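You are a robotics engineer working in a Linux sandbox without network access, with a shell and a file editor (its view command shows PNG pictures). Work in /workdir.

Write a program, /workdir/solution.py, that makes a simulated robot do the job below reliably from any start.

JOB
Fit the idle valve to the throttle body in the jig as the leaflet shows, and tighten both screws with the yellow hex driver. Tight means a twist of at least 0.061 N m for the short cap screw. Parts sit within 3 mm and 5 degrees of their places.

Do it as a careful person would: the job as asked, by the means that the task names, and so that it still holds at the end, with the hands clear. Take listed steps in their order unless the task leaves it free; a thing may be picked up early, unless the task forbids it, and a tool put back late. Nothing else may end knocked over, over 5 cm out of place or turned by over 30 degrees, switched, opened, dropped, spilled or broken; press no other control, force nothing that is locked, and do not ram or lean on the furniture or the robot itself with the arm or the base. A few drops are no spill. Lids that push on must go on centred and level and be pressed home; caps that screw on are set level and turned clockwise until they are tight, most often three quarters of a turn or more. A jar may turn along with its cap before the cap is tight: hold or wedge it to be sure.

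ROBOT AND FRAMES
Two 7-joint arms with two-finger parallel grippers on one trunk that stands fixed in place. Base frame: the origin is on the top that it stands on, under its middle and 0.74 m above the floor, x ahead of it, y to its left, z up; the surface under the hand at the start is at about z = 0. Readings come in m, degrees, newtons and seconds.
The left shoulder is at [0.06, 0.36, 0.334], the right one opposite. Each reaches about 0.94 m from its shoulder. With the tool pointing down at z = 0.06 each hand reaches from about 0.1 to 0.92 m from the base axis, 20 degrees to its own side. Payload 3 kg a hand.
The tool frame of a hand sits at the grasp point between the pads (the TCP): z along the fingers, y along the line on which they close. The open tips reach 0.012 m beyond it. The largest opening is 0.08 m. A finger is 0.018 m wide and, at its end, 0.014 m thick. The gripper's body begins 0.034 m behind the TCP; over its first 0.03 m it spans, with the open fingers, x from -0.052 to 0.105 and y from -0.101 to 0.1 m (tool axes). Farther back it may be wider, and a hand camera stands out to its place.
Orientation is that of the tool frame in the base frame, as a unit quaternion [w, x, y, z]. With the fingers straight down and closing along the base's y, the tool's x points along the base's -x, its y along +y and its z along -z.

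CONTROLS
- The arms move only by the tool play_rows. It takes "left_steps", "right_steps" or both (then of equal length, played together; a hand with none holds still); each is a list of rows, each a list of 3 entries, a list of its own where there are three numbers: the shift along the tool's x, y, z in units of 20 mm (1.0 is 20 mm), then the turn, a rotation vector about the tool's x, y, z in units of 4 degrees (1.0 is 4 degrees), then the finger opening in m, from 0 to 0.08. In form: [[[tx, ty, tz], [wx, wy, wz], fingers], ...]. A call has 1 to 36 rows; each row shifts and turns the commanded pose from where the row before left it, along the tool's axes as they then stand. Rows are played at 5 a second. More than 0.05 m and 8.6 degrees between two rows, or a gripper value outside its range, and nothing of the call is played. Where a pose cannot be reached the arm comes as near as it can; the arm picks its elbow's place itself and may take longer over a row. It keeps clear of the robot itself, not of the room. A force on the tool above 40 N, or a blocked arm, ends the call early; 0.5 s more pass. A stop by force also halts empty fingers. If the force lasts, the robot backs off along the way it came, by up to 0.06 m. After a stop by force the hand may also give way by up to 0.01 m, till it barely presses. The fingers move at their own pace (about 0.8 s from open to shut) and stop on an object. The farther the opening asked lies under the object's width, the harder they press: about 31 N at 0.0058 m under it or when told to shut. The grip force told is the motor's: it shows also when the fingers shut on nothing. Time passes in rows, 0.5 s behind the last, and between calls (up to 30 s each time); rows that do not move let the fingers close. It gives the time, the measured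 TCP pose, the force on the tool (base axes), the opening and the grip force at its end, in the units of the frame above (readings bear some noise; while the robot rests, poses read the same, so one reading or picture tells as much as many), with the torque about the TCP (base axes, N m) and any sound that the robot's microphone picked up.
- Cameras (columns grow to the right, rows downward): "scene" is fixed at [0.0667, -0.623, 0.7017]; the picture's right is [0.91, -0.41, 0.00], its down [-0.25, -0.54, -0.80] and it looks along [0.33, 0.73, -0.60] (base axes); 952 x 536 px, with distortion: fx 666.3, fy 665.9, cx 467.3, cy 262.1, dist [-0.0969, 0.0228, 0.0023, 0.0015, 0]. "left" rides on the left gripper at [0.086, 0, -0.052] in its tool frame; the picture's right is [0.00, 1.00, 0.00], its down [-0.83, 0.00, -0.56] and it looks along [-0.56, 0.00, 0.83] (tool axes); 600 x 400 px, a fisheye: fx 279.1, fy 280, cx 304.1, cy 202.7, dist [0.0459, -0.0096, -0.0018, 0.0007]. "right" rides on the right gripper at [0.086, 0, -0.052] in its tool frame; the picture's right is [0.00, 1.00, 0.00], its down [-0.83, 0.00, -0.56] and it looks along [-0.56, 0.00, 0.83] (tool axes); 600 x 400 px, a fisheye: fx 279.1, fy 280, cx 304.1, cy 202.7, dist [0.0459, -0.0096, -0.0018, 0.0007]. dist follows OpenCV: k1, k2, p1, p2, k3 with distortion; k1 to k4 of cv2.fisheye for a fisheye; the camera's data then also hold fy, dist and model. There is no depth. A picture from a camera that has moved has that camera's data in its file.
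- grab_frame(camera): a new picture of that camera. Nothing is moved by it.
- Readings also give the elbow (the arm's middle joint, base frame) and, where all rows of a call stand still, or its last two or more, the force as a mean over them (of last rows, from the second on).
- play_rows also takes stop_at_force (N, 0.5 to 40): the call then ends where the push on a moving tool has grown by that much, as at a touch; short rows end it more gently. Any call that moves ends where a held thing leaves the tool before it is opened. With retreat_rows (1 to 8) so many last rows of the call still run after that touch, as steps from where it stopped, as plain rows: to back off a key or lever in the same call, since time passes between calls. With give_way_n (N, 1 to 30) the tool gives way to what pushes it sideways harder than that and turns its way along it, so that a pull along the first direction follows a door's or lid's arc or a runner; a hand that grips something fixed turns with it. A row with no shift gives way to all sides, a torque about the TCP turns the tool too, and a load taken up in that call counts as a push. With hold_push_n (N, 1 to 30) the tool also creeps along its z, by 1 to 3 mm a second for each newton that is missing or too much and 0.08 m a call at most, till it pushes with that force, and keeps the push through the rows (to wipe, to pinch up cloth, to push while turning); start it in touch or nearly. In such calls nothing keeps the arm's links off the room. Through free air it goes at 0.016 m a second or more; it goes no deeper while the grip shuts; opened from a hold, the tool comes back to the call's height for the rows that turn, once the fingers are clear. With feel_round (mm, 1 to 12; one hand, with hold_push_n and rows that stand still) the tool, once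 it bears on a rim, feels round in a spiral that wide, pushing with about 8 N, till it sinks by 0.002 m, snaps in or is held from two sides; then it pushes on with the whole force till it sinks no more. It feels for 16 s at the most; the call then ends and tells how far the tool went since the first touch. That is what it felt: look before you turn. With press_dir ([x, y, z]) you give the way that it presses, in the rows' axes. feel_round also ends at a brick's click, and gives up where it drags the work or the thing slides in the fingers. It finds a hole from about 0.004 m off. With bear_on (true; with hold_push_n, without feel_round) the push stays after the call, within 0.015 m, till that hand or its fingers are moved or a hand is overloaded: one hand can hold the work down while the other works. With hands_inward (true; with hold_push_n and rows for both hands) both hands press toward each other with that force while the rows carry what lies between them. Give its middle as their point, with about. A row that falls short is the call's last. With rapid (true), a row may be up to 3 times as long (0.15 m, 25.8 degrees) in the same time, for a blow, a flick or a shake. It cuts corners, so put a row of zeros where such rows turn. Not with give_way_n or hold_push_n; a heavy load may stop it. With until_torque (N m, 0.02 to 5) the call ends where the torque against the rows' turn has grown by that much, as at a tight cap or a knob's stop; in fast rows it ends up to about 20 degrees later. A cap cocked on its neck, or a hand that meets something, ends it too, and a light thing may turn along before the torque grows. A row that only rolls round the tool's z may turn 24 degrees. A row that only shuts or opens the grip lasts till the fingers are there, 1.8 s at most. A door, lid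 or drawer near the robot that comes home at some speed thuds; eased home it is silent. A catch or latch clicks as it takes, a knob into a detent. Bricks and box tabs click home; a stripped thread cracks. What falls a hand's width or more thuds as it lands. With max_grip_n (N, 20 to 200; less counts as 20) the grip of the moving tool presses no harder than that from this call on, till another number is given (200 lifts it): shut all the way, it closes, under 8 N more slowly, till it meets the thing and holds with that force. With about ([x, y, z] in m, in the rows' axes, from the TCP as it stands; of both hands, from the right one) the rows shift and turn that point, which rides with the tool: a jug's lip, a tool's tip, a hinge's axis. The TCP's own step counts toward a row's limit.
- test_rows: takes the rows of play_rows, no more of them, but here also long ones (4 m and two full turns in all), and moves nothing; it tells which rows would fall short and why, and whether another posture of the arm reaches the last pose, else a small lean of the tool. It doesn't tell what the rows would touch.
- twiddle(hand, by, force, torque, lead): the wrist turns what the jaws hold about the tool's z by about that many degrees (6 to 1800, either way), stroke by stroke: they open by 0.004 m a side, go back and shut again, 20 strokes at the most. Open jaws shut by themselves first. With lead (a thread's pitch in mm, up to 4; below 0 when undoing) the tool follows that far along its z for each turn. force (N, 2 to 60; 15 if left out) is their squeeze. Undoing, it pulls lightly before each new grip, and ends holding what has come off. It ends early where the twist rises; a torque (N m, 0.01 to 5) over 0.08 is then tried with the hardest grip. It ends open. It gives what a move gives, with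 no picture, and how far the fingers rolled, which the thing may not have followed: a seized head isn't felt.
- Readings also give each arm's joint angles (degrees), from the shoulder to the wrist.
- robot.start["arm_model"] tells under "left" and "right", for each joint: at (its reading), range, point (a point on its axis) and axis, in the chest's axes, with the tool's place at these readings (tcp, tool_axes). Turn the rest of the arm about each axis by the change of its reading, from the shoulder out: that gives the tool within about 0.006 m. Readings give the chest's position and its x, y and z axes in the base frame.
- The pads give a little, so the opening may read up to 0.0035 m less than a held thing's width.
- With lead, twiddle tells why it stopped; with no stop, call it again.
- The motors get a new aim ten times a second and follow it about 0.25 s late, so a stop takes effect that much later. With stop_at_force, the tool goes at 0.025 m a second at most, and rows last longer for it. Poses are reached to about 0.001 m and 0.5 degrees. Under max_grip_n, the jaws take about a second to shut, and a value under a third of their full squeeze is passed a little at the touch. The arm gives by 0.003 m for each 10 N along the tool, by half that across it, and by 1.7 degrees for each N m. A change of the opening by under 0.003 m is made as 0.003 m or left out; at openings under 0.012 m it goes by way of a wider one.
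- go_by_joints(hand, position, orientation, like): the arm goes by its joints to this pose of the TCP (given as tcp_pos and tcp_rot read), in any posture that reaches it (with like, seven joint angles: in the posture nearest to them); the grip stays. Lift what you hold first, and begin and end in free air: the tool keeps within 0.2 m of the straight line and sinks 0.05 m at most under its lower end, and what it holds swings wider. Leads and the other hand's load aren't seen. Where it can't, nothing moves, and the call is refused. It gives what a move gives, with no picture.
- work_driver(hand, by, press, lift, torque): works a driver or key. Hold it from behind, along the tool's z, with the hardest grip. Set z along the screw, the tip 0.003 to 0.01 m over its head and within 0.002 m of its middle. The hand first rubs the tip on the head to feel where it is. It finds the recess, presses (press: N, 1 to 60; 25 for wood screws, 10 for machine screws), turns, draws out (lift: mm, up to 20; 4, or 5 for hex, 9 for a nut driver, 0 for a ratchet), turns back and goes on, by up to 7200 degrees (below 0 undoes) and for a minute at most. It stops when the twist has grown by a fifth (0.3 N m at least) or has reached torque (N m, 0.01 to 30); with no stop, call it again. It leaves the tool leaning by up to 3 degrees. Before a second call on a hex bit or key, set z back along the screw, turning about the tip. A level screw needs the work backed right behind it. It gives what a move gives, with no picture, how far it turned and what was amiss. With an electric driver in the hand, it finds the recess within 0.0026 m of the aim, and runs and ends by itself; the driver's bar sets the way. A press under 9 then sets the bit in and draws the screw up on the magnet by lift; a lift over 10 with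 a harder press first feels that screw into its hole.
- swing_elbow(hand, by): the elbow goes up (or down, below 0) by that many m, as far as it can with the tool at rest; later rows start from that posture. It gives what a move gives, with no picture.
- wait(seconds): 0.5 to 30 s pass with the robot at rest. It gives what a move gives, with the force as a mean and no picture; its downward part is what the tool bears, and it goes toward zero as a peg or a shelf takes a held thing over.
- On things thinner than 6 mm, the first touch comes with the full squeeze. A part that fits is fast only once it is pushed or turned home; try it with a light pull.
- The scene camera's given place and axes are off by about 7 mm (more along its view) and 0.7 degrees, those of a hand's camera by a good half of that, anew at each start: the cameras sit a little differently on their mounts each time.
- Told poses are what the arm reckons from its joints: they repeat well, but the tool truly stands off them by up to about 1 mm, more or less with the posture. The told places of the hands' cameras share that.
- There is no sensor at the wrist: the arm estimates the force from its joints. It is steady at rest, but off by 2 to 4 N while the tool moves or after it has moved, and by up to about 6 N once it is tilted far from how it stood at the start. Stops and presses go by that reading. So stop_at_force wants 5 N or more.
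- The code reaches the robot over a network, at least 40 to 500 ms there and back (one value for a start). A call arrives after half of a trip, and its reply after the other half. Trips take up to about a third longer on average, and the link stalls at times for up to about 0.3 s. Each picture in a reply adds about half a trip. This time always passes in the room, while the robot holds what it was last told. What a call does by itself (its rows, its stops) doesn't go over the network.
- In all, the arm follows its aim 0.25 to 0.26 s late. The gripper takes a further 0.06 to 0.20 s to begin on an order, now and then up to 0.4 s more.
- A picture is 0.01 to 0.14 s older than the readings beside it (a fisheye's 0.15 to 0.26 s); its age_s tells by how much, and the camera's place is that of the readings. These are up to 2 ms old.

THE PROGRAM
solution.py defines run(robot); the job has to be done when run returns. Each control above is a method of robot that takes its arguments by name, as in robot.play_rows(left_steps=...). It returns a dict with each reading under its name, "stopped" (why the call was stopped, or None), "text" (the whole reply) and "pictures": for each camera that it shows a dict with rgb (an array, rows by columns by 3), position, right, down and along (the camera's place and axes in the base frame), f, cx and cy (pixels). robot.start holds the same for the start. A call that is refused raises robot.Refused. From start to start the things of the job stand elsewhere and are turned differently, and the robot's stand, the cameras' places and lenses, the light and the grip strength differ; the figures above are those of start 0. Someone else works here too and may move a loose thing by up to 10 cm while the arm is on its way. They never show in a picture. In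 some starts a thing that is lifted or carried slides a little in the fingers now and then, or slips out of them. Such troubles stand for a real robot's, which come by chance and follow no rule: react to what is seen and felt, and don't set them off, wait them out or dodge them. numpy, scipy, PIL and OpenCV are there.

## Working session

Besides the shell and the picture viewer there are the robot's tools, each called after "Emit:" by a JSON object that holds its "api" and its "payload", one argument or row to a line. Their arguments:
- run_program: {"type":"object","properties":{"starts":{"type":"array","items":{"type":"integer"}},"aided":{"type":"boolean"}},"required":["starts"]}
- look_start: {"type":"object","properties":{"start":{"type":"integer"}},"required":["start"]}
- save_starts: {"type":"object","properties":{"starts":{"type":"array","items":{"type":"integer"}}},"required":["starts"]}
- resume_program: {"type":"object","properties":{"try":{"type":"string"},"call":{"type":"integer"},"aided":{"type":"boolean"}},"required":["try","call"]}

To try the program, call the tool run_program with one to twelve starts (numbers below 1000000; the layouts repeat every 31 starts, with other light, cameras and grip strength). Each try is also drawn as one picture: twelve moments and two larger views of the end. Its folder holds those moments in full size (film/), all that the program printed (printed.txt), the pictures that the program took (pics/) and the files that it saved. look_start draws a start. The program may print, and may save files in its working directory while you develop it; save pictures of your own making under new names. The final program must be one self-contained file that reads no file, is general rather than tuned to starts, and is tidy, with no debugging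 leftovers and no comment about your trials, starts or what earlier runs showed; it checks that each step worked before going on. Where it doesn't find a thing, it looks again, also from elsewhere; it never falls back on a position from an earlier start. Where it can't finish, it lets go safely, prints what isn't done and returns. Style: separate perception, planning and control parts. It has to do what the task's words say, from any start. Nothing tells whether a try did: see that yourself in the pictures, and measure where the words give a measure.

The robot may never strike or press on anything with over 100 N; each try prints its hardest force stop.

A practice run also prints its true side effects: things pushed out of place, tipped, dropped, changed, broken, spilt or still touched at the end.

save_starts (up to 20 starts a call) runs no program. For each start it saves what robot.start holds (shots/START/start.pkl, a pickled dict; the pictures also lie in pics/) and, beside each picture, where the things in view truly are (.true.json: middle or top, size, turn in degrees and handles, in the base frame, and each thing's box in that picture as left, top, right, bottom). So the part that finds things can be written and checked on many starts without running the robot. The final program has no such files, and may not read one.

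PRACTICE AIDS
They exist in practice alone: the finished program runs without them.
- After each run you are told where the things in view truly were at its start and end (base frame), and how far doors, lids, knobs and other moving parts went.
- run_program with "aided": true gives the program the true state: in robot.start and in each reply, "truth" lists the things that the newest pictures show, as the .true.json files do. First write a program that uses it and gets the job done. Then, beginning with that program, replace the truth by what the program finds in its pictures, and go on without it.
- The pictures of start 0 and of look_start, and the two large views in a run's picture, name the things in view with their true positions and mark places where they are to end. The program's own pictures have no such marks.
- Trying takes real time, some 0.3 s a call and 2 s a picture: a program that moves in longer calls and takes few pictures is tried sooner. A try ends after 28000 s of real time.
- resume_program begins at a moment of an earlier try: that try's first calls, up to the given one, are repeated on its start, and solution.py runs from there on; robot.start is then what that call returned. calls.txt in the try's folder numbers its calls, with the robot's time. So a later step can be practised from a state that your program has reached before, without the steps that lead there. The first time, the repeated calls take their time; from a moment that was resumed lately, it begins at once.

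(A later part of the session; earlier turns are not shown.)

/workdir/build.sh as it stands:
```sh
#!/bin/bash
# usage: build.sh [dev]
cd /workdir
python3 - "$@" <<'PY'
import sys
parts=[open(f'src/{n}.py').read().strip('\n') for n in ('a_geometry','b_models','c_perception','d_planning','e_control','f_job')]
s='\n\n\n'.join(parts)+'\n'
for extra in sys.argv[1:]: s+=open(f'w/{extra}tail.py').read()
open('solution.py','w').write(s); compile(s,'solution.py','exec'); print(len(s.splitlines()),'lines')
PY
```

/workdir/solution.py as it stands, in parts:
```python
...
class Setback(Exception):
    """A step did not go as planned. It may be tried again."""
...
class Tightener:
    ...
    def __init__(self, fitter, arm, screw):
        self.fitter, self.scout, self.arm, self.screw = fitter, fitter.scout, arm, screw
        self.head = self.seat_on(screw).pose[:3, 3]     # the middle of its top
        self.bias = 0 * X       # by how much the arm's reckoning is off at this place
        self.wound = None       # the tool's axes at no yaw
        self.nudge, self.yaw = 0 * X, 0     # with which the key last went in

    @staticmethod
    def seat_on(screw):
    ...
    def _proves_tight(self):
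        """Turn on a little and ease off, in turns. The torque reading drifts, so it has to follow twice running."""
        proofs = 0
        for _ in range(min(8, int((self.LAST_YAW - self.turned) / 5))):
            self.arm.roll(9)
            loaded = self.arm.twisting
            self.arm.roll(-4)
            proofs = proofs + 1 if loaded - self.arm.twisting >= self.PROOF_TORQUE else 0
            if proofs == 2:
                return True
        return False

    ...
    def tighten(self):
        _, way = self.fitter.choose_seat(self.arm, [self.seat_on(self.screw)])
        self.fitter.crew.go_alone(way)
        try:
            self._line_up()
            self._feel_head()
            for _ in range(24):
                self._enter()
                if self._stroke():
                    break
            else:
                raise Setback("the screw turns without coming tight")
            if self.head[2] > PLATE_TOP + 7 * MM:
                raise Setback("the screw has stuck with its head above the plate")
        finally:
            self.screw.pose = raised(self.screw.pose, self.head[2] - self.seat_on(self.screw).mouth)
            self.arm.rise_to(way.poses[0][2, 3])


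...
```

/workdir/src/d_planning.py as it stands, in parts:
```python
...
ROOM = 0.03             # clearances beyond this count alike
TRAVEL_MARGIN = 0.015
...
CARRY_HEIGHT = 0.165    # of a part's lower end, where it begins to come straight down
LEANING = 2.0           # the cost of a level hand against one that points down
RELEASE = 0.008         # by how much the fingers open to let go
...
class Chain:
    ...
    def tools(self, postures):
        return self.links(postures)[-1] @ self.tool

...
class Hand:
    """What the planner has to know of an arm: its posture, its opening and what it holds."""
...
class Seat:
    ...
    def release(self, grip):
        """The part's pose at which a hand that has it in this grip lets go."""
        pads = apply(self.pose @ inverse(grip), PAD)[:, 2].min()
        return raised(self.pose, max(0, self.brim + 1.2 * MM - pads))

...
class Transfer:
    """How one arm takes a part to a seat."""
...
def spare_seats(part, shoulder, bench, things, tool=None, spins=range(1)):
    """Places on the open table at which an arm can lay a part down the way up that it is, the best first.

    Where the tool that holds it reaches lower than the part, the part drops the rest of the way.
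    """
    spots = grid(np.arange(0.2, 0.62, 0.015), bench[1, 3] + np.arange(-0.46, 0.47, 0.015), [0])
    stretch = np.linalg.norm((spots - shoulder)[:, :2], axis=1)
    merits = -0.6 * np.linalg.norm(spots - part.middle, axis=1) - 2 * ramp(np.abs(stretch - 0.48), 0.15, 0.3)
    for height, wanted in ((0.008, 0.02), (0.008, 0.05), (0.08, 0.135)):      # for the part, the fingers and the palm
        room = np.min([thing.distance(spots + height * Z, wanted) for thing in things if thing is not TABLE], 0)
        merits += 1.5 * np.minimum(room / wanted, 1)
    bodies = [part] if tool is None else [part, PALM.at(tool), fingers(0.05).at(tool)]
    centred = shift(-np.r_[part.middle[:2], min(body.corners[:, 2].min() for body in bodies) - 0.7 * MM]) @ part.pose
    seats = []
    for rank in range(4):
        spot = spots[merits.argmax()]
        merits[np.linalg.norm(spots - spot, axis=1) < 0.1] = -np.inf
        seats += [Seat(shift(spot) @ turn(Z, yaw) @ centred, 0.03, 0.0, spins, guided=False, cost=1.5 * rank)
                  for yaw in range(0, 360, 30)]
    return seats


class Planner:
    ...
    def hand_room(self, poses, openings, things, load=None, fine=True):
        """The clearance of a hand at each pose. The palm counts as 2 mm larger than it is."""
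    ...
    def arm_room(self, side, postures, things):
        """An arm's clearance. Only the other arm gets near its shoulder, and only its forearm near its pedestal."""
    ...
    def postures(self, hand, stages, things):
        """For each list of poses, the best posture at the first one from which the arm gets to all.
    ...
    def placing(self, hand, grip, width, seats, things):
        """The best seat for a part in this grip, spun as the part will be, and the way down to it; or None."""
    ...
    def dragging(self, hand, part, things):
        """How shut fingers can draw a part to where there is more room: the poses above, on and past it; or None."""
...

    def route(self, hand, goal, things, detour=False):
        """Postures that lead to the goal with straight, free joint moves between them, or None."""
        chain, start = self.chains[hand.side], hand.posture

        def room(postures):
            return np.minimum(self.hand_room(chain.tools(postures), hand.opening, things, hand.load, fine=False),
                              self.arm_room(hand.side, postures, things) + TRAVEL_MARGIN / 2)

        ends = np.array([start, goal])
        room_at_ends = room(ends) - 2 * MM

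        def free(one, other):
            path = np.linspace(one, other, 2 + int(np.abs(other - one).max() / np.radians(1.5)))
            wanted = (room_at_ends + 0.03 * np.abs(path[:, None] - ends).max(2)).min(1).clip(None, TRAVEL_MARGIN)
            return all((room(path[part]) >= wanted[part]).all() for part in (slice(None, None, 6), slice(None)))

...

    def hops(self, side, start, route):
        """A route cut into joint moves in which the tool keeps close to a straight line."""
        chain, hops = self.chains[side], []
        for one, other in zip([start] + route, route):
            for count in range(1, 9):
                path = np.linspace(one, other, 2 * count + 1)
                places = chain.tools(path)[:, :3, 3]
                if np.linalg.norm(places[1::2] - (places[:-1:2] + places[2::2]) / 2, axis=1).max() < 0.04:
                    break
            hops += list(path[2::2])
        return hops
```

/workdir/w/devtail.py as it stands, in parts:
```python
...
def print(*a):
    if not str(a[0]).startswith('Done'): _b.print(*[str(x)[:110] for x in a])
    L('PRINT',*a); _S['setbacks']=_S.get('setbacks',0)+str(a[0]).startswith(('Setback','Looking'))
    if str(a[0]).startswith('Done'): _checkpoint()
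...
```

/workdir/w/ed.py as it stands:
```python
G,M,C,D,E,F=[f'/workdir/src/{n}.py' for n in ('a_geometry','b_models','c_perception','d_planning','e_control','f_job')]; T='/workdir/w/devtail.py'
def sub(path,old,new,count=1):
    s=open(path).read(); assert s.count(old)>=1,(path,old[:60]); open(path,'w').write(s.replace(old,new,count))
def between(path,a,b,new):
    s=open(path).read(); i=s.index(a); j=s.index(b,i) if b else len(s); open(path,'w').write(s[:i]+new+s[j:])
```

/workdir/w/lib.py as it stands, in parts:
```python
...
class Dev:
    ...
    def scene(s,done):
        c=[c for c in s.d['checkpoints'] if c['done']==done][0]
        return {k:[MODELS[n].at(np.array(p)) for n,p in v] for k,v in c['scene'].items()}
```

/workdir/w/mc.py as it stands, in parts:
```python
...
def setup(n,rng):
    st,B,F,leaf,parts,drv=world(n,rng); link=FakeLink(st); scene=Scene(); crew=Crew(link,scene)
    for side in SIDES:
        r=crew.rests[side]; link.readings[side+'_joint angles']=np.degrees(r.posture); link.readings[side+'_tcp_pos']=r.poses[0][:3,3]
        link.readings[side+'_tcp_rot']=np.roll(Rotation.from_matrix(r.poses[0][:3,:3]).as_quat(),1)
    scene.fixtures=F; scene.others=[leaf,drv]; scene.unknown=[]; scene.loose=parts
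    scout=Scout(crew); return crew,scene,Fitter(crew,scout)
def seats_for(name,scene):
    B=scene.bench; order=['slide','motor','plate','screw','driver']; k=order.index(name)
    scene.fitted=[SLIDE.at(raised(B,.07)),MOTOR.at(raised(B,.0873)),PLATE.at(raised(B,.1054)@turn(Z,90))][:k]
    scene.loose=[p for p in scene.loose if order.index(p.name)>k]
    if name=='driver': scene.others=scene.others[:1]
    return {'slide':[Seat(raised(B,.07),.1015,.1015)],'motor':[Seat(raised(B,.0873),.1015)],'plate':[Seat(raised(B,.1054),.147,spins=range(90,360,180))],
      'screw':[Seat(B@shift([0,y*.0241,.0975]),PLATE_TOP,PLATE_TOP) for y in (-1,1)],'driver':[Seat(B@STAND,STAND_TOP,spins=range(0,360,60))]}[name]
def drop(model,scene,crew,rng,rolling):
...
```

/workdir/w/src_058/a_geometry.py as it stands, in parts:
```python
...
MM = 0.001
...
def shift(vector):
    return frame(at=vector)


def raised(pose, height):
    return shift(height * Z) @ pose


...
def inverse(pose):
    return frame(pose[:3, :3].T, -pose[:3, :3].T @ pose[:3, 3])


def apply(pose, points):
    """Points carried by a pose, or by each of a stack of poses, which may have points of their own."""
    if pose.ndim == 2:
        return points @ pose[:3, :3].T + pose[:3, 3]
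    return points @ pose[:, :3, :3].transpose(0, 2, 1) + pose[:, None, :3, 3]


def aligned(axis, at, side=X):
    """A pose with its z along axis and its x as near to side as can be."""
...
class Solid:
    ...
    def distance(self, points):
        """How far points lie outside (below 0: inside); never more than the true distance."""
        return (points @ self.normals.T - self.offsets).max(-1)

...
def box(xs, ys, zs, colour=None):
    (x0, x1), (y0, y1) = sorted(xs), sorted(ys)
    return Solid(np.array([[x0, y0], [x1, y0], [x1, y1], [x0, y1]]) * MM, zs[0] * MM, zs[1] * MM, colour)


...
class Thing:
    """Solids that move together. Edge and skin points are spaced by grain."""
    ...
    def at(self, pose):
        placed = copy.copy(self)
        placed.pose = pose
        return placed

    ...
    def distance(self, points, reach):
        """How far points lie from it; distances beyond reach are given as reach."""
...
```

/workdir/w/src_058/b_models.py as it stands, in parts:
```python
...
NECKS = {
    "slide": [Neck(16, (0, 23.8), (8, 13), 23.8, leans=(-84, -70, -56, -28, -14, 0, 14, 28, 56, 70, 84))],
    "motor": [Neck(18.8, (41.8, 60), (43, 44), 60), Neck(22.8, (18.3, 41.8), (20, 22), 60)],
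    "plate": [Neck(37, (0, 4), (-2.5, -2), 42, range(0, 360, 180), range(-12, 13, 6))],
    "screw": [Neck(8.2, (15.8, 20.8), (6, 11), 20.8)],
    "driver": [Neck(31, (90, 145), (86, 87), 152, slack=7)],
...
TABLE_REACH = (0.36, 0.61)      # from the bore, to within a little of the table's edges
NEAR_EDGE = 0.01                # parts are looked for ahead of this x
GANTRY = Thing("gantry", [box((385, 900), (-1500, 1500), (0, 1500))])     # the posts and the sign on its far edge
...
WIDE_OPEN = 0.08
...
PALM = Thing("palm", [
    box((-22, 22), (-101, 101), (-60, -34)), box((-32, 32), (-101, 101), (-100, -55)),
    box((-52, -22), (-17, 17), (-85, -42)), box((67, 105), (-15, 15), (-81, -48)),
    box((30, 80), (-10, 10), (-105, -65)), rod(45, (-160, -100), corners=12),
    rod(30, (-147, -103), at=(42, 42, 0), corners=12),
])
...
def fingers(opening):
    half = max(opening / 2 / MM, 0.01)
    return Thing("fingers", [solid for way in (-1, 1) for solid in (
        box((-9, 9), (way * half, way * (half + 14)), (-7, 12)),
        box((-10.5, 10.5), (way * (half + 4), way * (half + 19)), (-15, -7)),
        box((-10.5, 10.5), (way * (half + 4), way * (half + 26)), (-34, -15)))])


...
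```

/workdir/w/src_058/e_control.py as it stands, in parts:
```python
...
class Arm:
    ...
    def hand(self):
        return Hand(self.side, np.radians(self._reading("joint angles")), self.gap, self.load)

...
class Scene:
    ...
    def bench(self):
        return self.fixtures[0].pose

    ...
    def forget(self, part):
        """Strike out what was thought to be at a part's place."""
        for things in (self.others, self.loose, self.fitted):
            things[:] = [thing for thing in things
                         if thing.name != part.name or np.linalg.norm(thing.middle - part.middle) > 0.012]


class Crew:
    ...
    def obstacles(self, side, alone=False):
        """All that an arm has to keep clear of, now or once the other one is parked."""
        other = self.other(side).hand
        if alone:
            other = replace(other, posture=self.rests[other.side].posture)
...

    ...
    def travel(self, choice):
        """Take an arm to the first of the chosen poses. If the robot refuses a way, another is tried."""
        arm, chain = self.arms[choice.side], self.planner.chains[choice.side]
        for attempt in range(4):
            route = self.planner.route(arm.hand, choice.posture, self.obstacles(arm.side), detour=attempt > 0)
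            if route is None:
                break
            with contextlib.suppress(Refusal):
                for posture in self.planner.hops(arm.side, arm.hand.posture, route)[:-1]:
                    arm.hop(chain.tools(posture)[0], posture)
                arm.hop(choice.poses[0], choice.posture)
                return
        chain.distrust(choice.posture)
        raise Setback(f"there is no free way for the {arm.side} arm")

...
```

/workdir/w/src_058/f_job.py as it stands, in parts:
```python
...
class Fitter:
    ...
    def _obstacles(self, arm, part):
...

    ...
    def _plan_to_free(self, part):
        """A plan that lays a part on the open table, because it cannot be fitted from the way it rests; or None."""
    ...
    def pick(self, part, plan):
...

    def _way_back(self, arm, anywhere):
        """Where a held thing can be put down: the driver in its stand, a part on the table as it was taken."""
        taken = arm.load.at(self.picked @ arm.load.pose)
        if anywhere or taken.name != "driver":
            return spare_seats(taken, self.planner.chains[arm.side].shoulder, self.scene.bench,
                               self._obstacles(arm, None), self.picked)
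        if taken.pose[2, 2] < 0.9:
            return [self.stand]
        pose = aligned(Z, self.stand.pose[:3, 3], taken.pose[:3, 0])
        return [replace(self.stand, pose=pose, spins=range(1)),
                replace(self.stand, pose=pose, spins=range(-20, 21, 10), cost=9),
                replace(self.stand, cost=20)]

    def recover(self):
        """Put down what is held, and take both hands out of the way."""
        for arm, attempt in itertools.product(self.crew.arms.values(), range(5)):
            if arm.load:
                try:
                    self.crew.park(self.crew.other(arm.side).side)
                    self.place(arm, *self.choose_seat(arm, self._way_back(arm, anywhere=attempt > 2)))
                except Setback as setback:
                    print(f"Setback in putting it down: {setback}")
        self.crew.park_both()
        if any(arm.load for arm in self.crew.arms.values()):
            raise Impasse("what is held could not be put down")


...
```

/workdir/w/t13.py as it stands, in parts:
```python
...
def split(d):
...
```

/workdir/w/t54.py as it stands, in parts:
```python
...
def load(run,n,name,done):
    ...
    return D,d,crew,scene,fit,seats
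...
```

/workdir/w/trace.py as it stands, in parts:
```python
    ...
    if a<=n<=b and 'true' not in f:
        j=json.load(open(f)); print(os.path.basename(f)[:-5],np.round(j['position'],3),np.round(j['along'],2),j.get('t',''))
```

View /workdir/w/a.jpg

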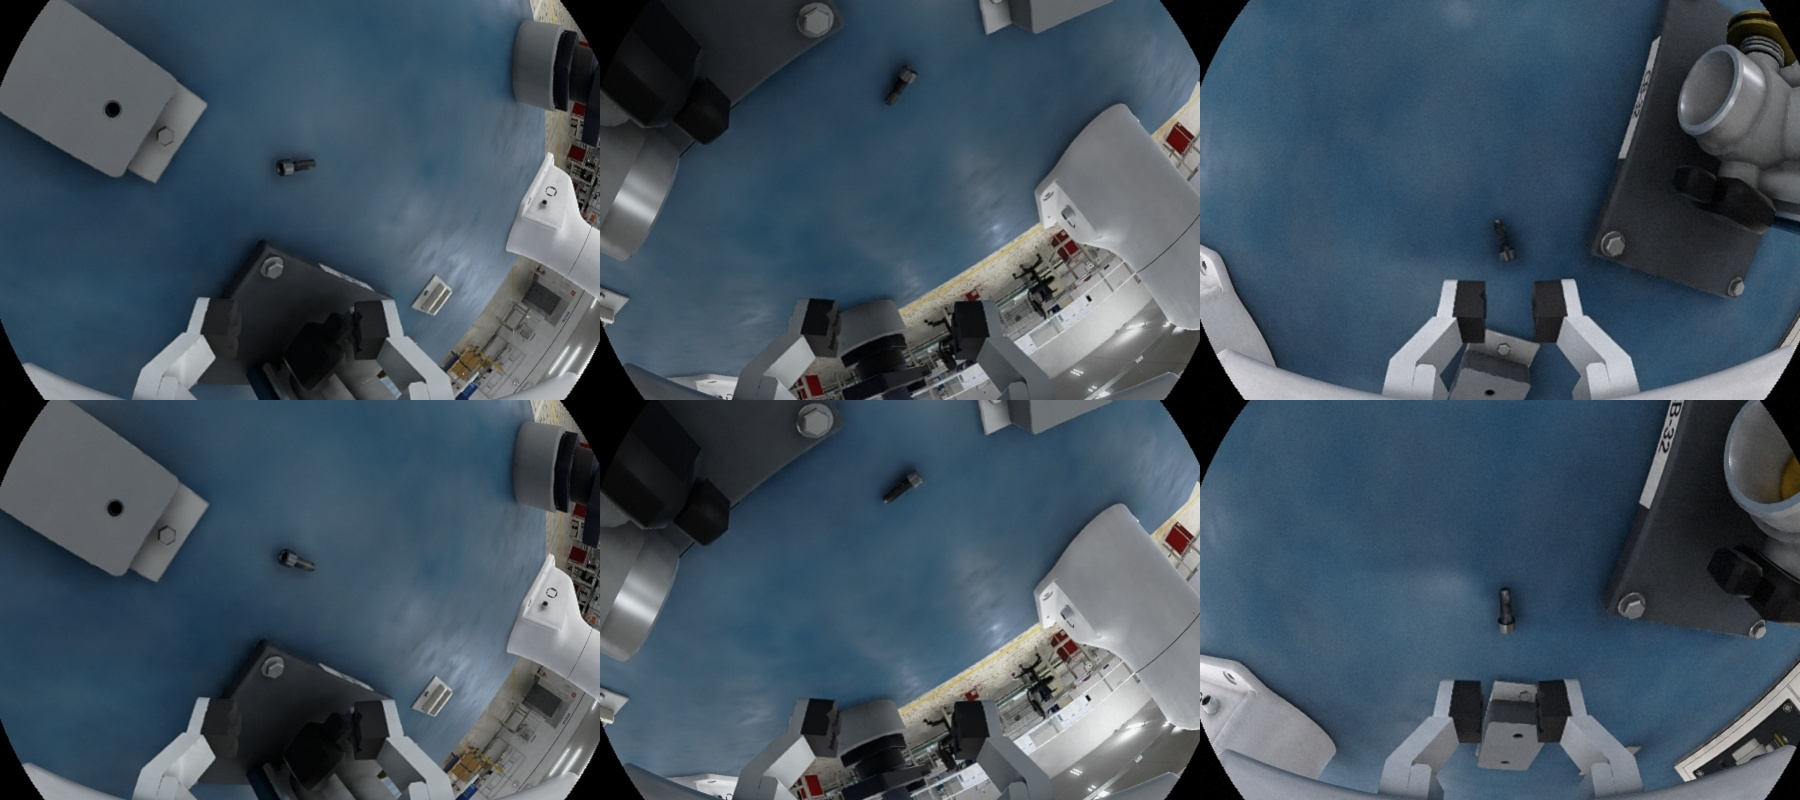

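```bash
cd /workdir && python3 - <<'PY'
exec(open('w/ed.py').read())
sub(D,"bodies = [part] if tool is None else [part, PALM.at(tool), fingers(0.05).at(tool)]","bodies = [part] if tool is None else [part, PALM.at(raised(tool, -3 * MM)), fingers(0.05).at(tool)]")
PY
./build.sh; nproc; cat > w/t61.py <<'PY'
# carry statistics: python3 t61.py first count
from mc import *
import builtins,pickle,os; pr=builtins.print; builtins.print=lambda *a:None
first,count=int(sys.argv[1]),int(sys.argv[2]); names=['screw','slide','screw','motor','screw','plate']
for k in range(first,first+count):
    rng=np.random.default_rng(k); n=int(rng.integers(31)); name=names[k%len(names)]; crew,scene,fit=setup(n,rng); seats=seats_for(name,scene)
    p=drop(MODELS[name],scene,crew,rng,k//len(names)%2); scene.loose.insert(0,p); fn=f'cache/p{k}.pkl'
    if os.path.exists(fn): plan=pickle.load(open(fn,'rb'))
    else:
        plan=fit.plan(p,NECKS[name],seats) or fit._plan_to_free(p); pickle.dump(plan,open(fn,'wb'))
    if not plan: pr(k,name,'NONE'); continue
    side=plan.pick.side; scene.forget(p); hand=Hand(side,plan.pick.posture,max(plan.widths[0],.006),p.at(plan.grip)); t0=time.time()
    things=crew.obstacles(side,alone=True); P=crew.planner
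    pl=P.placing(hand,plan.grip,hand.opening+.001,plan.seats,things)
    if not pl: pr(k,name,'NOSEAT'); continue
    r=P.route(hand,pl[1].posture,things) if not hasattr(P,'carry') else P.carry(hand,pl[1].posture,things)
    if r is None: pr(k,name,'NOROUTE'); continue
    q=np.vstack([np.linspace(a,b,30) for a,b in zip([hand.posture]+r,r)]); x=(P.chains[side].tools(q)@plan.grip)[:,:3,3]
    pr(k,n,name,'fit' if plan.seats[0].guided else 'free','dq %.0f'%np.degrees(np.abs(r[-1]-hand.posture).max()),'len %.2f'%np.linalg.norm(np.diff(x,axis=0),axis=1).sum(),'z %.2f'%x[:,2].max(),'x %.2f %.2f'%(x[:,0].min(),x[:,0].max()),'y %.2f'%np.abs(x[:,1]-scene.bench[1,3]).max(),'nodes',len(r),'%.1fs'%(time.time()-t0),flush=True)
PY
cd w; mkdir -p cache; export OMP_NUM_THREADS=1 OPENBLAS_NUM_THREADS=1; for a in 0 30 60 90; do timeout 520 python3 t61.py $a 30 > c61_$a.txt 2>&1 & done; wait; cat c61_*.txt | wc -l; cat c61_*.txt | awk 'NF<6 || $8>0.6 || $10>0.27 || $12<0.1 || $15>0.5'
```

```text
2499 lines
2
61
0 26 screw free dq 59 len 0.78 z 0.27 x 0.32 0.56 y 0.36 nodes 3 1.2s
1 14 slide fit dq 119 len 0.54 z 0.30 x 0.24 0.37 y 0.14 nodes 2 0.7s
3 25 motor free dq 83 len 0.70 z 0.14 x 0.30 0.48 y 0.48 nodes 2 1.2s
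7 slide NONE
8 22 screw free dq 59 len 0.79 z 0.16 x 0.24 0.56 y 0.31 nodes 3 1.1s
9 13 motor free dq 42 len 0.72 z 0.23 x 0.39 0.52 y 0.44 nodes 2 0.8s
11 plate NONE
33 27 motor free dq 113 len 0.77 z 0.23 x 0.38 0.57 y 0.34 nodes 2 0.7s
34 screw NOSEAT
36 screw NONE
37 4 slide free dq 104 len 1.06 z 0.49 x 0.38 0.56 y 0.30 nodes 3 1.4s
38 screw NONE
40 17 screw free dq 56 len 0.74 z 0.23 x 0.34 0.48 y 0.44 nodes 2 0.9s
43 15 slide fit dq 134 len 0.72 z 0.24 x 0.28 0.51 y 0.42 nodes 2 0.5s
45 28 motor fit dq 123 len 0.48 z 0.30 x 0.35 0.41 y 0.22 nodes 2 0.6s
46 15 screw fit dq 169 len 0.73 z 0.30 x 0.36 0.57 y 0.23 nodes 3 1.0s
64 15 screw free dq 40 len 0.76 z 0.29 x 0.43 0.58 y 0.33 nodes 3 0.9s
65 5 plate free dq 53 len 0.80 z 0.32 x 0.26 0.46 y 0.40 nodes 4 1.2s
66 screw NONE
67 24 slide free dq 48 len 0.74 z 0.23 x 0.25 0.43 y 0.44 nodes 3 1.1s
69 1 motor fit dq 111 len 0.41 z 0.30 x 0.31 0.45 y 0.10 nodes 2 0.7s
70 20 screw free dq 70 len 0.88 z 0.23 x 0.32 0.50 y 0.43 nodes 2 1.0s
74 6 screw fit dq 200 len 0.49 z 0.31 x 0.28 0.43 y 0.14 nodes 3 1.7s
91 22 slide free dq 73 len 0.71 z 0.23 x 0.31 0.44 y 0.42 nodes 2 1.1s
92 screw NONE
94 1 screw free dq 43 len 0.75 z 0.24 x 0.20 0.52 y 0.35 nodes 3 0.9s
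95 13 plate free dq 36 len 0.72 z 0.24 x 0.31 0.51 y 0.27 nodes 3 0.9s
96 25 screw fit dq 174 len 0.45 z 0.30 x 0.17 0.37 y 0.05 nodes 3 1.1s
97 4 slide free dq 46 len 0.63 z 0.23 x 0.21 0.39 y 0.43 nodes 2 0.7s
```

```bash
cd /workdir && python3 - <<'PY'
exec(open('w/ed.py').read())
sub(M,'''NEAR_EDGE = 0.01 ''','''CARRY_ZONE = Thing("zone", [box((-270, 310), (-510, 510), (-100, 320))])    # a part that falls here stays on the table
NEAR_EDGE = 0.01 ''')
sub(D,'''    def route(self, hand, goal, things, detour=False):
        """Postures that lead to the goal with straight, free joint moves between them, or None."""
        chain, start = self.chains[hand.side], hand.posture

        def room(postures):
            return np.minimum(self.hand_room(chain.tools(postures), hand.opening, things, hand.load, fine=False),
                              self.arm_room(hand.side, postures, things) + TRAVEL_MARGIN / 2)
''','''    def route(self, hand, goal, things, detour=False, zone=None):
        """Postures that lead to the goal with straight, free joint moves between them, or None.

        If a zone is given, the hand's load keeps within it.
        """
        chain, start = self.chains[hand.side], hand.posture

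        def room(postures):
            tools = chain.tools(postures)
            rooms = [self.hand_room(tools, hand.opening, things, hand.load, fine=False),
                     self.arm_room(hand.side, postures, things) + TRAVEL_MARGIN / 2]
            if zone:
                rooms.append(ROOM - zone.distance((tools @ hand.load.pose)[:, :3, 3], 1).clip(0))
            return np.min(rooms, 0)
''')
between(D,'    def hops(self',None,'''    def hops(self, hand, route):
        """A route cut into joint moves in which the tool keeps close to a straight line. Short ones are slow."""
        chain, hops = self.chains[hand.side], []
        for one, other in zip([hand.posture] + route, route):
            for count in range(1, 17):
                path = np.linspace(one, other, 2 * count + 1)
                places = chain.tools(path)[:, :3, 3]
                bulge = np.linalg.norm(places[1::2] - (places[:-1:2] + places[2::2]) / 2, axis=1).max()
                stride = np.linalg.norm(np.diff(places[::2], axis=0), axis=1).max()
                if bulge < 0.04 and (not hand.load or stride < CARRY_STRIDE):
                    break
            hops += list(path[2::2])
        return hops
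''')
sub(D,'''LEANING = 2.0 ''','''CARRY_STRIDE = 0.075    # the longest joint move of a hand that holds something
LEANING = 2.0 ''')
sub(E,'''        for attempt in range(4):
            route = self.planner.route(arm.hand, choice.posture, self.obstacles(arm.side), detour=attempt > 0)
            if route is None:''','''        for attempt in range(4):
            task = arm.hand, choice.posture, self.obstacles(arm.side), attempt > 0
            route = arm.load and self.planner.route(*task, CARRY_ZONE.at(self.scene.bench)) or self.planner.route(*task)
            if route is None:''')
sub(E,"self.planner.hops(arm.side, arm.hand.posture, route)","self.planner.hops(arm.hand, route)")
between(F,'    def _way_back(self','    def recover(self','''    def _way_back(self, arm, attempt):
        """Where a held thing can be put down: the driver in its stand, a part on the table as it was taken.

        Late attempts put the driver on the table too, and the last one holds the hand upright for it.
        """
        tool = self.picked if attempt < 4 else aligned(-Z, self.picked[:3, 3], self.picked[:3, 0])
        taken = arm.load.at(tool @ arm.load.pose)
        if attempt > 2 or taken.name != "driver":
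            return spare_seats(taken, self.planner.chains[arm.side].shoulder, self.scene.bench,
                               self._obstacles(arm, None), tool)
        if taken.pose[2, 2] < 0.9:
            return [self.stand]
        pose = aligned(Z, self.stand.pose[:3, 3], taken.pose[:3, 0])
        return [replace(self.stand, pose=pose, spins=range(1)),
                replace(self.stand, pose=pose, spins=range(-20, 21, 10), cost=9), replace(self.stand, cost=20)]

''')
sub(F,"self._way_back(arm, anywhere=attempt > 2)","self._way_back(arm, attempt)")
s=open('w/t61.py').read()
s=s.replace("r=P.route(hand,pl[1].posture,things) if not hasattr(P,'carry') else P.carry(hand,pl[1].posture,things)","r=P.route(hand,pl[1].posture,things,False,CARRY_ZONE.at(scene.bench))")
s=s.replace("for k in range(first,first+count):","for k in (map(int,sys.argv[3].split(',')) if len(sys.argv)>3 else range(first,first+count)):").replace("'nodes',len(r),","'nodes',len(r),'hops',len(P.hops(hand,r)),")
open('w/t61.py','w').write(s)
PY
./build.sh; grep -n "hops\|\.route(" w/devtail.py | cut -c1-120; grep -n "def distance" -A14 src/a_geometry.py | cut -c1-150; cd w; rm cache/p34.pkl; timeout 400 python3 t61.py 0 0 0,1,3,8,33,34,37,43,46,65,74,96,97
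```

```text
2514 lines
161:    def distance(self, points):
162-        """How far points lie outside (below 0: inside); never more than the true distance."""
163-        return (points @ self.normals.T - self.offsets).max(-1)
164-
165-    def hides(self, points, eye):
166-        """Whether the solid stands between the eye and each point."""
167-        height = points @ self.normals.T - self.offsets + 0.01 * MM
168-        slope = (eye - points) @ self.normals.T
169-        crossing = -height / np.where(np.abs(slope) < 1e-12, 1e-12, slope)
170-        enters = np.where(slope < 0, crossing, 0).max(1).clip(0)
171-        leaves = np.where(slope >= 0, crossing, 1).min(1).clip(None, 1)
172-        return (leaves - enters) * np.linalg.norm(eye - points, axis=1) > 0.01 * MM
173-
174-
175-def circle(radius, x=0, y=0, corners=32):
--
265:    def distance(self, points, reach):
266-        """How far points lie from it; distances beyond reach are given as reach."""
267-        points = apply(inverse(self.pose), points)
268-        distances = np.full(len(points), float(reach))
269-
270-        def within(bounds, among):
271-            for k in (2, 1, 0):
272-                among = among[(points[among, k] > bounds[0][k] - reach) & (points[among, k] < bounds[1][k] + reach)]
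273-            return among
274-
275-        near = within(self.bounds, np.arange(len(points)))
276-        for solid in self.solids if len(near) else ():
277-            among = within(solid.bounds, near)
278-            distances[among] = np.minimum(distances[among], solid.distance(points[among]))
279-        return distances
--
300:    def distance(self, points, reach):
301-        return map_coordinates(self.table, (points - self.low).T / self.CELL,
302-                               order=1, cval=self.REACH).clip(None, reach)
303-
304-    def nears(self, low, high):
305-        return True
306-
307-
0 26 screw free dq 59 len 0.78 z 0.27 x 0.32 0.56 y 0.36 nodes 3 hops 12 0.6s
1 14 slide fit dq 119 len 0.54 z 0.30 x 0.24 0.37 y 0.14 nodes 2 hops 10 0.3s
3 25 motor free dq 83 len 0.70 z 0.14 x 0.30 0.48 y 0.48 nodes 2 hops 10 0.5s
8 22 screw free dq 59 len 0.79 z 0.16 x 0.24 0.56 y 0.31 nodes 3 hops 12 0.5s
33 27 motor free dq 113 len 0.77 z 0.23 x 0.38 0.57 y 0.34 nodes 2 hops 11 0.3s
34 screw NOSEAT
37 4 slide free dq 104 len 0.69 z 0.24 x 0.34 0.52 y 0.30 nodes 2 hops 11 0.8s
43 15 slide fit dq 134 len 0.72 z 0.24 x 0.28 0.51 y 0.42 nodes 2 hops 11 0.2s
46 15 screw fit dq 169 len 0.73 z 0.30 x 0.36 0.57 y 0.23 nodes 3 hops 15 0.5s
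65 5 plate free dq 53 len 0.87 z 0.30 x 0.26 0.46 y 0.41 nodes 3 hops 13 1.3s
74 6 screw fit dq 200 len 0.49 z 0.31 x 0.28 0.43 y 0.14 nodes 3 hops 9 0.8s
96 25 screw fit dq 174 len 0.45 z 0.30 x 0.17 0.37 y 0.05 nodes 3 hops 10 0.5s
97 4 slide free dq 46 len 0.63 z 0.23 x 0.21 0.39 y 0.43 nodes 2 hops 11 0.3s
```

```bash
cd /workdir/w && cat > t62.py <<'PY'
from mc import *
import builtins,pickle,os
k=34; names=['screw','slide','screw','motor','screw','plate']
rng=np.random.default_rng(k); n=int(rng.integers(31)); name=names[k%len(names)]; crew,scene,fit=setup(n,rng); seats=seats_for(name,scene)
p=drop(MODELS[name],scene,crew,rng,k//len(names)%2); plan=pickle.load(open(f'cache/p{k}.pkl','rb')); P=crew.planner
side=plan.pick.side; print(n,side,(p.middle-scene.bench[:3,3]).round(3),plan.pick.poses[1][:3].round(2),plan.opening,plan.aside,plan.seats[0].guided)
things=crew.obstacles(side,alone=True); hand=Hand(side,plan.pick.posture,.006,p.at(plan.grip))
ends=np.array([s.release(plan.grip)@inverse(plan.grip) for s in plan.seats])
for r in (0,2,6): print(r,(P.hand_room(raised(ends,r*MM),.015,things)*1000).round(1)[::4])
print(P.postures(hand,ends[:,None],things)[1].round(1))
arm=crew.arms[side]; arm.load=hand.load; fit.picked=plan.pick.poses[1]
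for a in (0,4): print(a,P.placing(hand,plan.grip,.007,fit._way_back(arm,a),things) is not None)
PY
python3 t62.py
```

```text
1 right [0.032 0.044 0.016] [[-0.33 -0.85 -0.41  0.36]
 [-0.36  0.51 -0.78  0.01]
 [ 0.87 -0.11 -0.47  0.03]] 0.05207708402084786 0.01848958101250307 False
0 [ -0.3  -0.3  -0.3  -0.3  -0.3  -0.3  -0.3  -0.3  -0.3 -35.3  -0.3 -39.6]
2 [ -0.    1.7   1.7   1.7   1.7   1.7   1.7   1.7   1.7 -35.3   1.7 -39.6]
6 [ -0.    5.7   5.7   5.7   5.7   5.7   5.7   5.7   5.7 -35.3   5.7 -39.6]
[inf inf inf inf inf 3.  1.8 1.2 1.8 inf inf inf inf inf inf inf 5.1 2.5 1.6 1.  0.8 0.7 0.5 0.6 inf inf inf inf 4.2 2.4 1.6 1.2 1.1 inf inf inf inf inf inf 4.7 inf 2.6 1.7 1.6 inf inf inf inf]
0 True
4 True
```

```bash
cd /workdir && python3 - <<'PY'
exec(open('w/ed.py').read())
between(D,"        grip = inverse(poses[pick.index]) @ part.pose","    def dragging(self",'''        tool = poses[pick.index]
        aside = apply(inverse(tool), part.middle)[1]
        grip = shift(-aside * Y) @ inverse(tool) @ part.pose
        seats = spare_seats(part.at(tool @ grip), self.chains[hand.side].shoulder, bench, things, tool)
        return Transfer(grip, openings[pick.index], (2.5 * MM, WIDE_OPEN), pick, seats, pick.cost, ways[pick.index], aside)

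''')
PY
awk 'length>120 {print FILENAME":"FNR": "$0}' src/*.py; grep -n "def middle" -A3 src/a_geometry.py; ./build.sh; cd w; rm cache/p34.pkl; timeout 400 python3 t61.py 0 0 34; sed -n 70,140p devtail.py | cut -c1-200 | grep -n "travel\|hop\|_way_back\|_plan_to"
```

```text
src/d_planning.py:494:         return Transfer(grip, openings[pick.index], (2.5 * MM, WIDE_OPEN), pick, seats, pick.cost, ways[pick.index], aside)
214:    def middle(self):
215-        return apply(self.pose, np.mean(self.bounds, axis=0))
216-
217-    def _sampled(self, kind, spacing):
2514 lines
34 1 screw free dq 75 len 1.05 z 0.30 x 0.18 0.53 y 0.36 nodes 3 hops 14 1.1s
31:_wrap(Fitter,'plan',_plan); _wrap(Fitter,'_plan_to_free',_plan)
33:_wrap(Crew,'travel',lambda r,dt,self,c:L('   travel',c.side,(c.poses[0][:3,3]*1000).round(),'cost %.1f'%c.cost,np.degrees(self.arms[c.side].hand.posture).round(),'off %.0f'%np.abs(np.degrees(self.arms
```

```bash
cd /workdir && python3 - <<'PY'
exec(open('w/ed.py').read())
sub(D,'''        return Transfer(grip, openings[pick.index], (2.5 * MM, WIDE_OPEN), pick, seats, pick.cost, ways[pick.index], aside)''',
'''        return Transfer(grip, openings[pick.index], (2.5 * MM, WIDE_OPEN), pick, seats, pick.cost,
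                        ways[pick.index], aside)''')
sub(F,'''            proofs = proofs + 1 if loaded - self.arm.twisting >= self.PROOF_TORQUE else 0
            if proofs == 2:''','''            self.torque = loaded - self.arm.twisting
            proofs = proofs + 1 if self.torque >= self.PROOF_TORQUE else 0
            if proofs == 2:''')
sub(F,'''# with which the key last went in
''','''# with which the key last went in
        self.torque = 0.0       # that the screw was last found to bear
''')
sub(F,'''                raise Setback("the screw has stuck with its head above the plate")
''','''                raise Setback("the screw has stuck with its head above the plate")
            print(f"A screw is down on the plate and bears {self.torque:.2f} N m.")
''')
PY
./build.sh; cp solution.py w/final_059.py; cp -r src w/src_059
```

```text
2518 lines
```

Emit:
{"api": "run_program", "payload": {
  "starts": [62,63,64,65,66,67,68,69]
}}

```text
start 62: the program ran to its end; ended at 1016 s after 541 calls; force stops 0; side effects: none; picture: runs/059_start62/film.png
truly, at the start (base frame, m): valve slide middle [0.403, -0.025, 0.012], turned -92.0 degrees; stepper motor middle [0.406, 0.032, 0.03], turned 155.0 degrees; retaining plate middle [0.24, 0.125, 0.016], turned -90.0 degrees; short cap screw middle [0.445, -0.103, 0.003], turned -16.0 degrees; short cap screw middle [0.178, -0.141, 0.003], turned -56.0 degrees; idle valve leaflet middle [0.586, 0.03, 0.133], turned -85.0 degrees; small hex driver middle [0.35, -0.335, 0.08], turned -90.0 degrees
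truly, at the end (base frame, m): stepper motor middle [0.31, -0.075, 0.117], turned 138.0 degrees; retaining plate middle [0.31, -0.074, 0.107], turned -90.0 degrees; short cap screw middle [0.31, -0.099, 0.104], turned -105.0 degrees
Done: finding the jig.
Done: fitting the slide.
Done: fitting the motor.
Done: fitting the plate.
Moving the screw to the open table first.
Done: putting in the screws.
A screw is down on the plate and bears 0.45 N m.
A screw is down on the plate and bears 0.30 N m.
Done: tightening the screws.
Done: putting the driver back.

start 63: the program ran to its end; ended at 1160 s after 566 calls; force stops 0; side effects: none; picture: runs/059_start63/film.png
truly, at the start (base frame, m): valve slide middle [0.158, 0.021, 0.012], turned 80.0 degrees; stepper motor middle [0.182, 0.089, 0.03], turned -132.0 degrees; retaining plate middle [0.24, 0.175, 0.016], turned -90.0 degrees; short cap screw middle [0.321, -0.167, 0.003], turned 137.0 degrees; short cap screw middle [0.141, -0.103, 0.003], turned 91.0 degrees; idle valve leaflet middle [0.566, -0.028, 0.133], turned -92.0 degrees; small hex driver middle [0.35, -0.285, 0.08], turned -90.0 degrees
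truly, at the end (base frame, m): stepper motor middle [0.31, -0.025, 0.117], turned -129.0 degrees; retaining plate middle [0.31, -0.025, 0.107], turned -89.0 degrees
Done: finding the jig.
Done: fitting the slide.
Done: fitting the motor.
Done: fitting the plate.
Moving the screw to the open table first.
Done: putting in the screws.
A screw is down on the plate and bears 0.58 N m.
A screw is down on the plate and bears 0.46 N m.
Done: tightening the screws.
Done: putting the driver back.

start 64: the program ran to its end; ended at 1723 s after 732 calls; force stops 0; side effects: none; picture: runs/059_start64/film.png
truly, at the start (base frame, m): valve slide middle [0.246, -0.057, 0.012], turned 110.0 degrees; stepper motor middle [0.165, -0.094, 0.03], turned 148.0 degrees; retaining plate middle [0.29, -0.025, 0.016], turned -90.0 degrees; short cap screw middle [0.385, -0.419, 0.003], turned 116.0 degrees; short cap screw middle [0.325, -0.359, 0.003], turned -93.0 degrees; small hex driver middle [0.4, -0.485, 0.08], turned -90.0 degrees; idle valve leaflet middle [0.553, -0.124, 0.133], turned -96.0 degrees
truly, at the end (base frame, m): stepper motor middle [0.36, -0.224, 0.117], turned 151.0 degrees; retaining plate middle [0.36, -0.224, 0.107], turned -90.0 degrees; small hex driver middle [0.399, -0.486, 0.08], turned -10.0 degrees
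Done: finding the jig.
Done: fitting the slide.
Done: fitting the motor.
Done: fitting the plate.
Moving the screw to the open table first.
Moving the screw to the open table first.
Done: putting in the screws.
Setback with the driver: it slipped out of the fingers
Looking for the driver again.
Moving the driver to the open table first.
A screw is down on the plate and bears 0.47 N m.
A screw is down on the plate and bears 0.42 N m.
Done: tightening the screws.
Done: putting the driver back.

start 65: the program ran to its end; ended at 1913 s after 895 calls; force stops 0; side effects: none; picture: runs/059_start65/film.png
truly, at the start (base frame, m): valve slide middle [0.317, -0.065, 0.012], turned 53.0 degrees; stepper motor middle [0.406, 0.014, 0.03], turned -17.0 degrees; retaining plate middle [0.24, 0.025, 0.016], turned -90.0 degrees; short cap screw middle [0.363, -0.049, 0.003], turned 134.0 degrees; short cap screw middle [0.205, -0.257, 0.003], turned -68.0 degrees; small hex driver middle [0.35, -0.435, 0.08], turned -90.0 degrees; idle valve leaflet middle [0.558, -0.305, 0.133], turned -96.0 degrees
truly, at the end (base frame, m): stepper motor middle [0.31, -0.175, 0.117], turned 143.0 degrees; retaining plate middle [0.31, -0.175, 0.107], turned -90.0 degrees; short cap screw middle [0.31, -0.199, 0.104], turned -108.0 degrees; short cap screw middle [0.31, -0.151, 0.104], turned 50.0 degrees; small hex driver middle [0.352, -0.435, 0.08], turned -88.0 degrees
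Done: finding the jig.
Done: fitting the slide.
Setback with the motor: it slipped out of the fingers
Looking for the motor again.
Done: fitting the motor.
Setback with the plate: it slipped out of the fingers
Looking for the plate again.
Done: fitting the plate.
Moving the screw to the open table first.
Setback with the screw: the fingers met something on their way down
Setback with the screw: it slipped out of the fingers
Looking for the screw again.
Done: putting in the screws.
Setback with the driver: the driver has shifted in the fingers
Setback with the driver: the screw has stuck with its head above the plate
A screw is down on the plate and bears 0.49 N m.
A screw is down on the plate and bears 0.29 N m.
Done: tightening the screws.
Done: putting the driver back.

start 66: the program ran to its end; ended at 1115 s after 555 calls; force stops 0; side effects: none; picture: runs/059_start66/film.png
truly, at the start (base frame, m): valve slide middle [0.141, -0.079, 0.012], turned -89.0 degrees; stepper motor middle [0.234, -0.129, 0.03], turned -142.0 degrees; retaining plate middle [0.24, 0.025, 0.016], turned -90.0 degrees; short cap screw middle [0.161, -0.213, 0.003], turned 119.0 degrees; short cap screw middle [0.198, -0.068, 0.003], turned 153.0 degrees; small hex driver middle [0.35, -0.435, 0.08], turned -90.0 degrees; idle valve leaflet middle [0.519, -0.114, 0.133], turned -88.0 degrees
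truly, at the end (base frame, m): stepper motor middle [0.31, -0.175, 0.117], turned -125.0 degrees; retaining plate middle [0.31, -0.175, 0.107], turned -90.0 degrees; short cap screw middle [0.31, -0.151, 0.104], turned -19.0 degrees; short cap screw middle [0.31, -0.199, 0.104], turned 154.0 degrees; small hex driver middle [0.351, -0.436, 0.08], turned -89.0 degrees
Done: finding the jig.
Done: fitting the slide.
Done: fitting the motor.
Done: fitting the plate.
Moving the screw to the open table first.
Done: putting in the screws.
A screw is down on the plate and bears 0.40 N m.
A screw is down on the plate and bears 0.42 N m.
Done: tightening the screws.
Done: putting the driver back.

start 67: the program ran to its end; ended at 1582 s after 763 calls; force stops 0; side effects: none; picture: runs/059_start67/film.png
truly, at the start (base frame, m): valve slide middle [0.277, -0.011, 0.024], turned 70.0 degrees; stepper motor middle [0.234, 0.062, 0.013], turned 125.0 degrees; retaining plate middle [0.175, 0.122, 0.016], turned -121.0 degrees; short cap screw middle [0.14, -0.174, 0.003], turned -57.0 degrees; short cap screw middle [0.25, -0.246, 0.003], turned -20.0 degrees; small hex driver middle [0.3, -0.335, 0.08], turned -90.0 degrees; idle valve leaflet middle [0.487, -0.127, 0.133], turned -99.0 degrees
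truly, at the end (base frame, m): stepper motor middle [0.26, -0.075, 0.117], turned 67.0 degrees; retaining plate middle [0.26, -0.075, 0.107], turned -90.0 degrees; short cap screw middle [0.26, -0.099, 0.104], turned 123.0 degrees
Done: finding the jig.
Done: fitting the slide.
Moving the motor to the open table first.
Done: fitting the motor.
Moving the plate to the open table first.
Done: fitting the plate.
Moving the screw to the open table first.
Moving the screw to the open table first.
Looking for the screw again.
Moving the screw to the open table first.
Done: putting in the screws.
A screw is down on the plate and bears 0.47 N m.
A screw is down on the plate and bears 0.47 N m.
Done: tightening the screws.
Done: putting the driver back.

start 68: the program ran to its end; ended at 2209 s after 1130 calls; force stops 0; side effects: none; picture: runs/059_start68/film.png
truly, at the start (base frame, m): valve slide middle [0.297, -0.008, 0.012], turned 121.0 degrees; stepper motor middle [0.354, 0.168, 0.03], turned -80.0 degrees; retaining plate middle [0.24, -0.025, 0.016], turned -90.0 degrees; short cap screw middle [0.358, -0.392, 0.003], turned -2.0 degrees; short cap screw middle [0.193, -0.255, 0.003], turned 39.0 degrees; small hex driver middle [0.35, -0.485, 0.08], turned -90.0 degrees; idle valve leaflet middle [0.511, -0.155, 0.133], turned -80.0 degrees
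truly, at the end (base frame, m): stepper motor middle [0.311, -0.225, 0.117], turned -91.0 degrees; retaining plate middle [0.31, -0.225, 0.107], turned -91.0 degrees; short cap screw middle [0.31, -0.249, 0.104], turned 124.0 degrees; short cap screw middle [0.31, -0.201, 0.104], turned -168.0 degrees; small hex driver middle [0.349, -0.485, 0.08], turned -89.0 degrees
Done: finding the jig.
Done: fitting the slide.
Done: fitting the motor.
Setback with the plate: it slipped out of the fingers
Looking for the plate again.
Done: fitting the plate.
Moving the screw to the open table first.
Setback with the screw: it slipped out of the fingers
Looking for the screw again.
Setback with the screw: the right hand fell short of its aim
Setback with the screw: the right hand fell short of its aim
Setback with the screw: the right hand fell short of its aim
Setback with the screw: the right hand fell short of its aim
Setback with the screw: the right hand fell short of its aim
Setback with the screw: the fingers met something on their way down
Setback with the screw: the right hand fell short of its aim
Setback with the screw: the right hand fell short of its aim
Setback with the screw: the right hand fell short of its aim
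Setback with the screw: the right hand fell short of its aim
Setback with the screw: the right hand fell short of its aim
Setback with the screw: it slipped out of the fingers
Looking for the screw again.
Done: putting in the screws.
A screw is down on the plate and bears 0.52 N m.
A screw is down on the plate and bears 0.48 N m.
Done: tightening the screws.
Done: putting the driver back.

start 69: the program ran to its end; ended at 2244 s after 1121 calls; force stops 0; side effects: none; picture: runs/059_start69/film.png
truly, at the start (base frame, m): valve slide middle [0.242, 0.209, 0.012], turned -92.0 degrees; stepper motor middle [0.245, -0.005, 0.03], turned 42.0 degrees; retaining plate middle [0.246, 0.274, 0.016], turned -88.0 degrees; short cap screw middle [0.118, 0.018, 0.003], turned -103.0 degrees; short cap screw middle [0.287, -0.235, 0.003], turned -83.0 degrees; idle valve leaflet middle [0.501, -0.01, 0.133], turned -89.0 degrees; small hex driver middle [0.35, -0.185, 0.08], turned -90.0 degrees
truly, at the end (base frame, m): stepper motor middle [0.31, 0.075, 0.117], turned 77.0 degrees; retaining plate middle [0.31, 0.075, 0.107], turned 89.0 degrees
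Done: finding the jig.
Done: fitting the slide.
Done: fitting the motor.
Moving the plate to the open table first.
Setback with the plate: it slipped out of the fingers
Looking for the plate again.
Setback with the plate: the plate is no longer there
Looking for the plate again.
Moving the plate to the open table first.
Setback with the plate: it slipped out of the fingers
Looking for the plate again.
Moving the plate to the open table first.
Setback with the plate: it slipped out of the fingers
Looking for the plate again.
Setback with the plate: it slipped out of the fingers
Looking for the plate again.
Moving the plate to the open table first.
Setback with the plate: it slipped out of the fingers
Looking for the plate again.
Setback with the plate: it slipped out of the fingers
Looking for the plate again.
Moving the plate to the open table first.
Done: fitting the plate.
Moving the screw to the open table first.
Setback with the screw: it slipped out of the fingers
Looking for the screw again.
Done: putting in the screws.
A screw is down on the plate and bears 0.48 N m.
A screw is down on the plate and bears 0.53 N m.
Done: tightening the screws.
Done: putting the driver back.
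```

```bash
cd /workdir; ls runs/059_start63/film | tr '\n' ' '; cat > w/endv.py <<'PY'
# endv.py TRY start:x:y ... -> w/a.jpg : the valve in the last two pictures of each run
import sys,glob,json,os,cv2,numpy as np
rows=[]
for a in sys.argv[2:]:
    s,x,y=a.split(':'); p=np.array([float(x),float(y),.112]); tiles=[]
    fs=sorted(glob.glob(f'/workdir/runs/{sys.argv[1]}_start{s}/pics/*t.json'),key=lambda f:int(os.path.basename(f).split('_')[0]))
    best=[]
    for f in fs[-5:]:
        j=json.load(open(f)); R=np.array([j['right'],j['down'],j['along']]); q=R@(p-j['position'])
        th=np.arctan2(np.hypot(*q[:2]),q[2]); k=j['dist']; r=th*(1+k[0]*th**2+k[1]*th**4+k[2]*th**6+k[3]*th**8)
        u=np.array([j['cx'],j['cy']])+j['f']*r*q[:2]/np.hypot(*q[:2])
        if 20<u[0]<580 and 15<u[1]<385 and th<1.05: best.append((f,u,np.linalg.norm(q)))
    for f,u,d in best[-2:]:
        im=cv2.imread(f[:-4]+'png'); r=.05/d*279; k=110/r
        t=cv2.warpAffine(im,np.array([[1/k,0,u[0]-r],[0,1/k,u[1]-r]]),(220,220),flags=cv2.INTER_CUBIC|cv2.WARP_INVERSE_MAP)
        t=(255*(t/255.)**.6).astype(np.uint8); cv2.putText(t,s+' '+os.path.basename(f)[:-9],(3,14),0,.5,(0,255,255)); tiles.append(t)
    rows.append(np.hstack((tiles+[np.zeros((220,220,3),np.uint8)]*2)[:2]))
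while len(rows)%3: rows.append(0*rows[0])
cv2.imwrite('/workdir/w/a.jpg',np.vstack([np.hstack(rows[i:i+3]) for i in range(0,len(rows),3)]))
PY
python3 w/endv.py 059 62:.31:-.075 63:.31:-.025 64:.36:-.225 65:.31:-.175 66:.31:-.175 67:.26:-.075 68:.31:-.225 69:.31:.075
```

```text
00_0s.png 01_37s.png 02_65s.png 03_142s.png 04_204s.png 05_288s.png 06_360s.png 07_520s.png 08_717s.png 09_935s.png 10_1042s.png 11_1160s.png 
```

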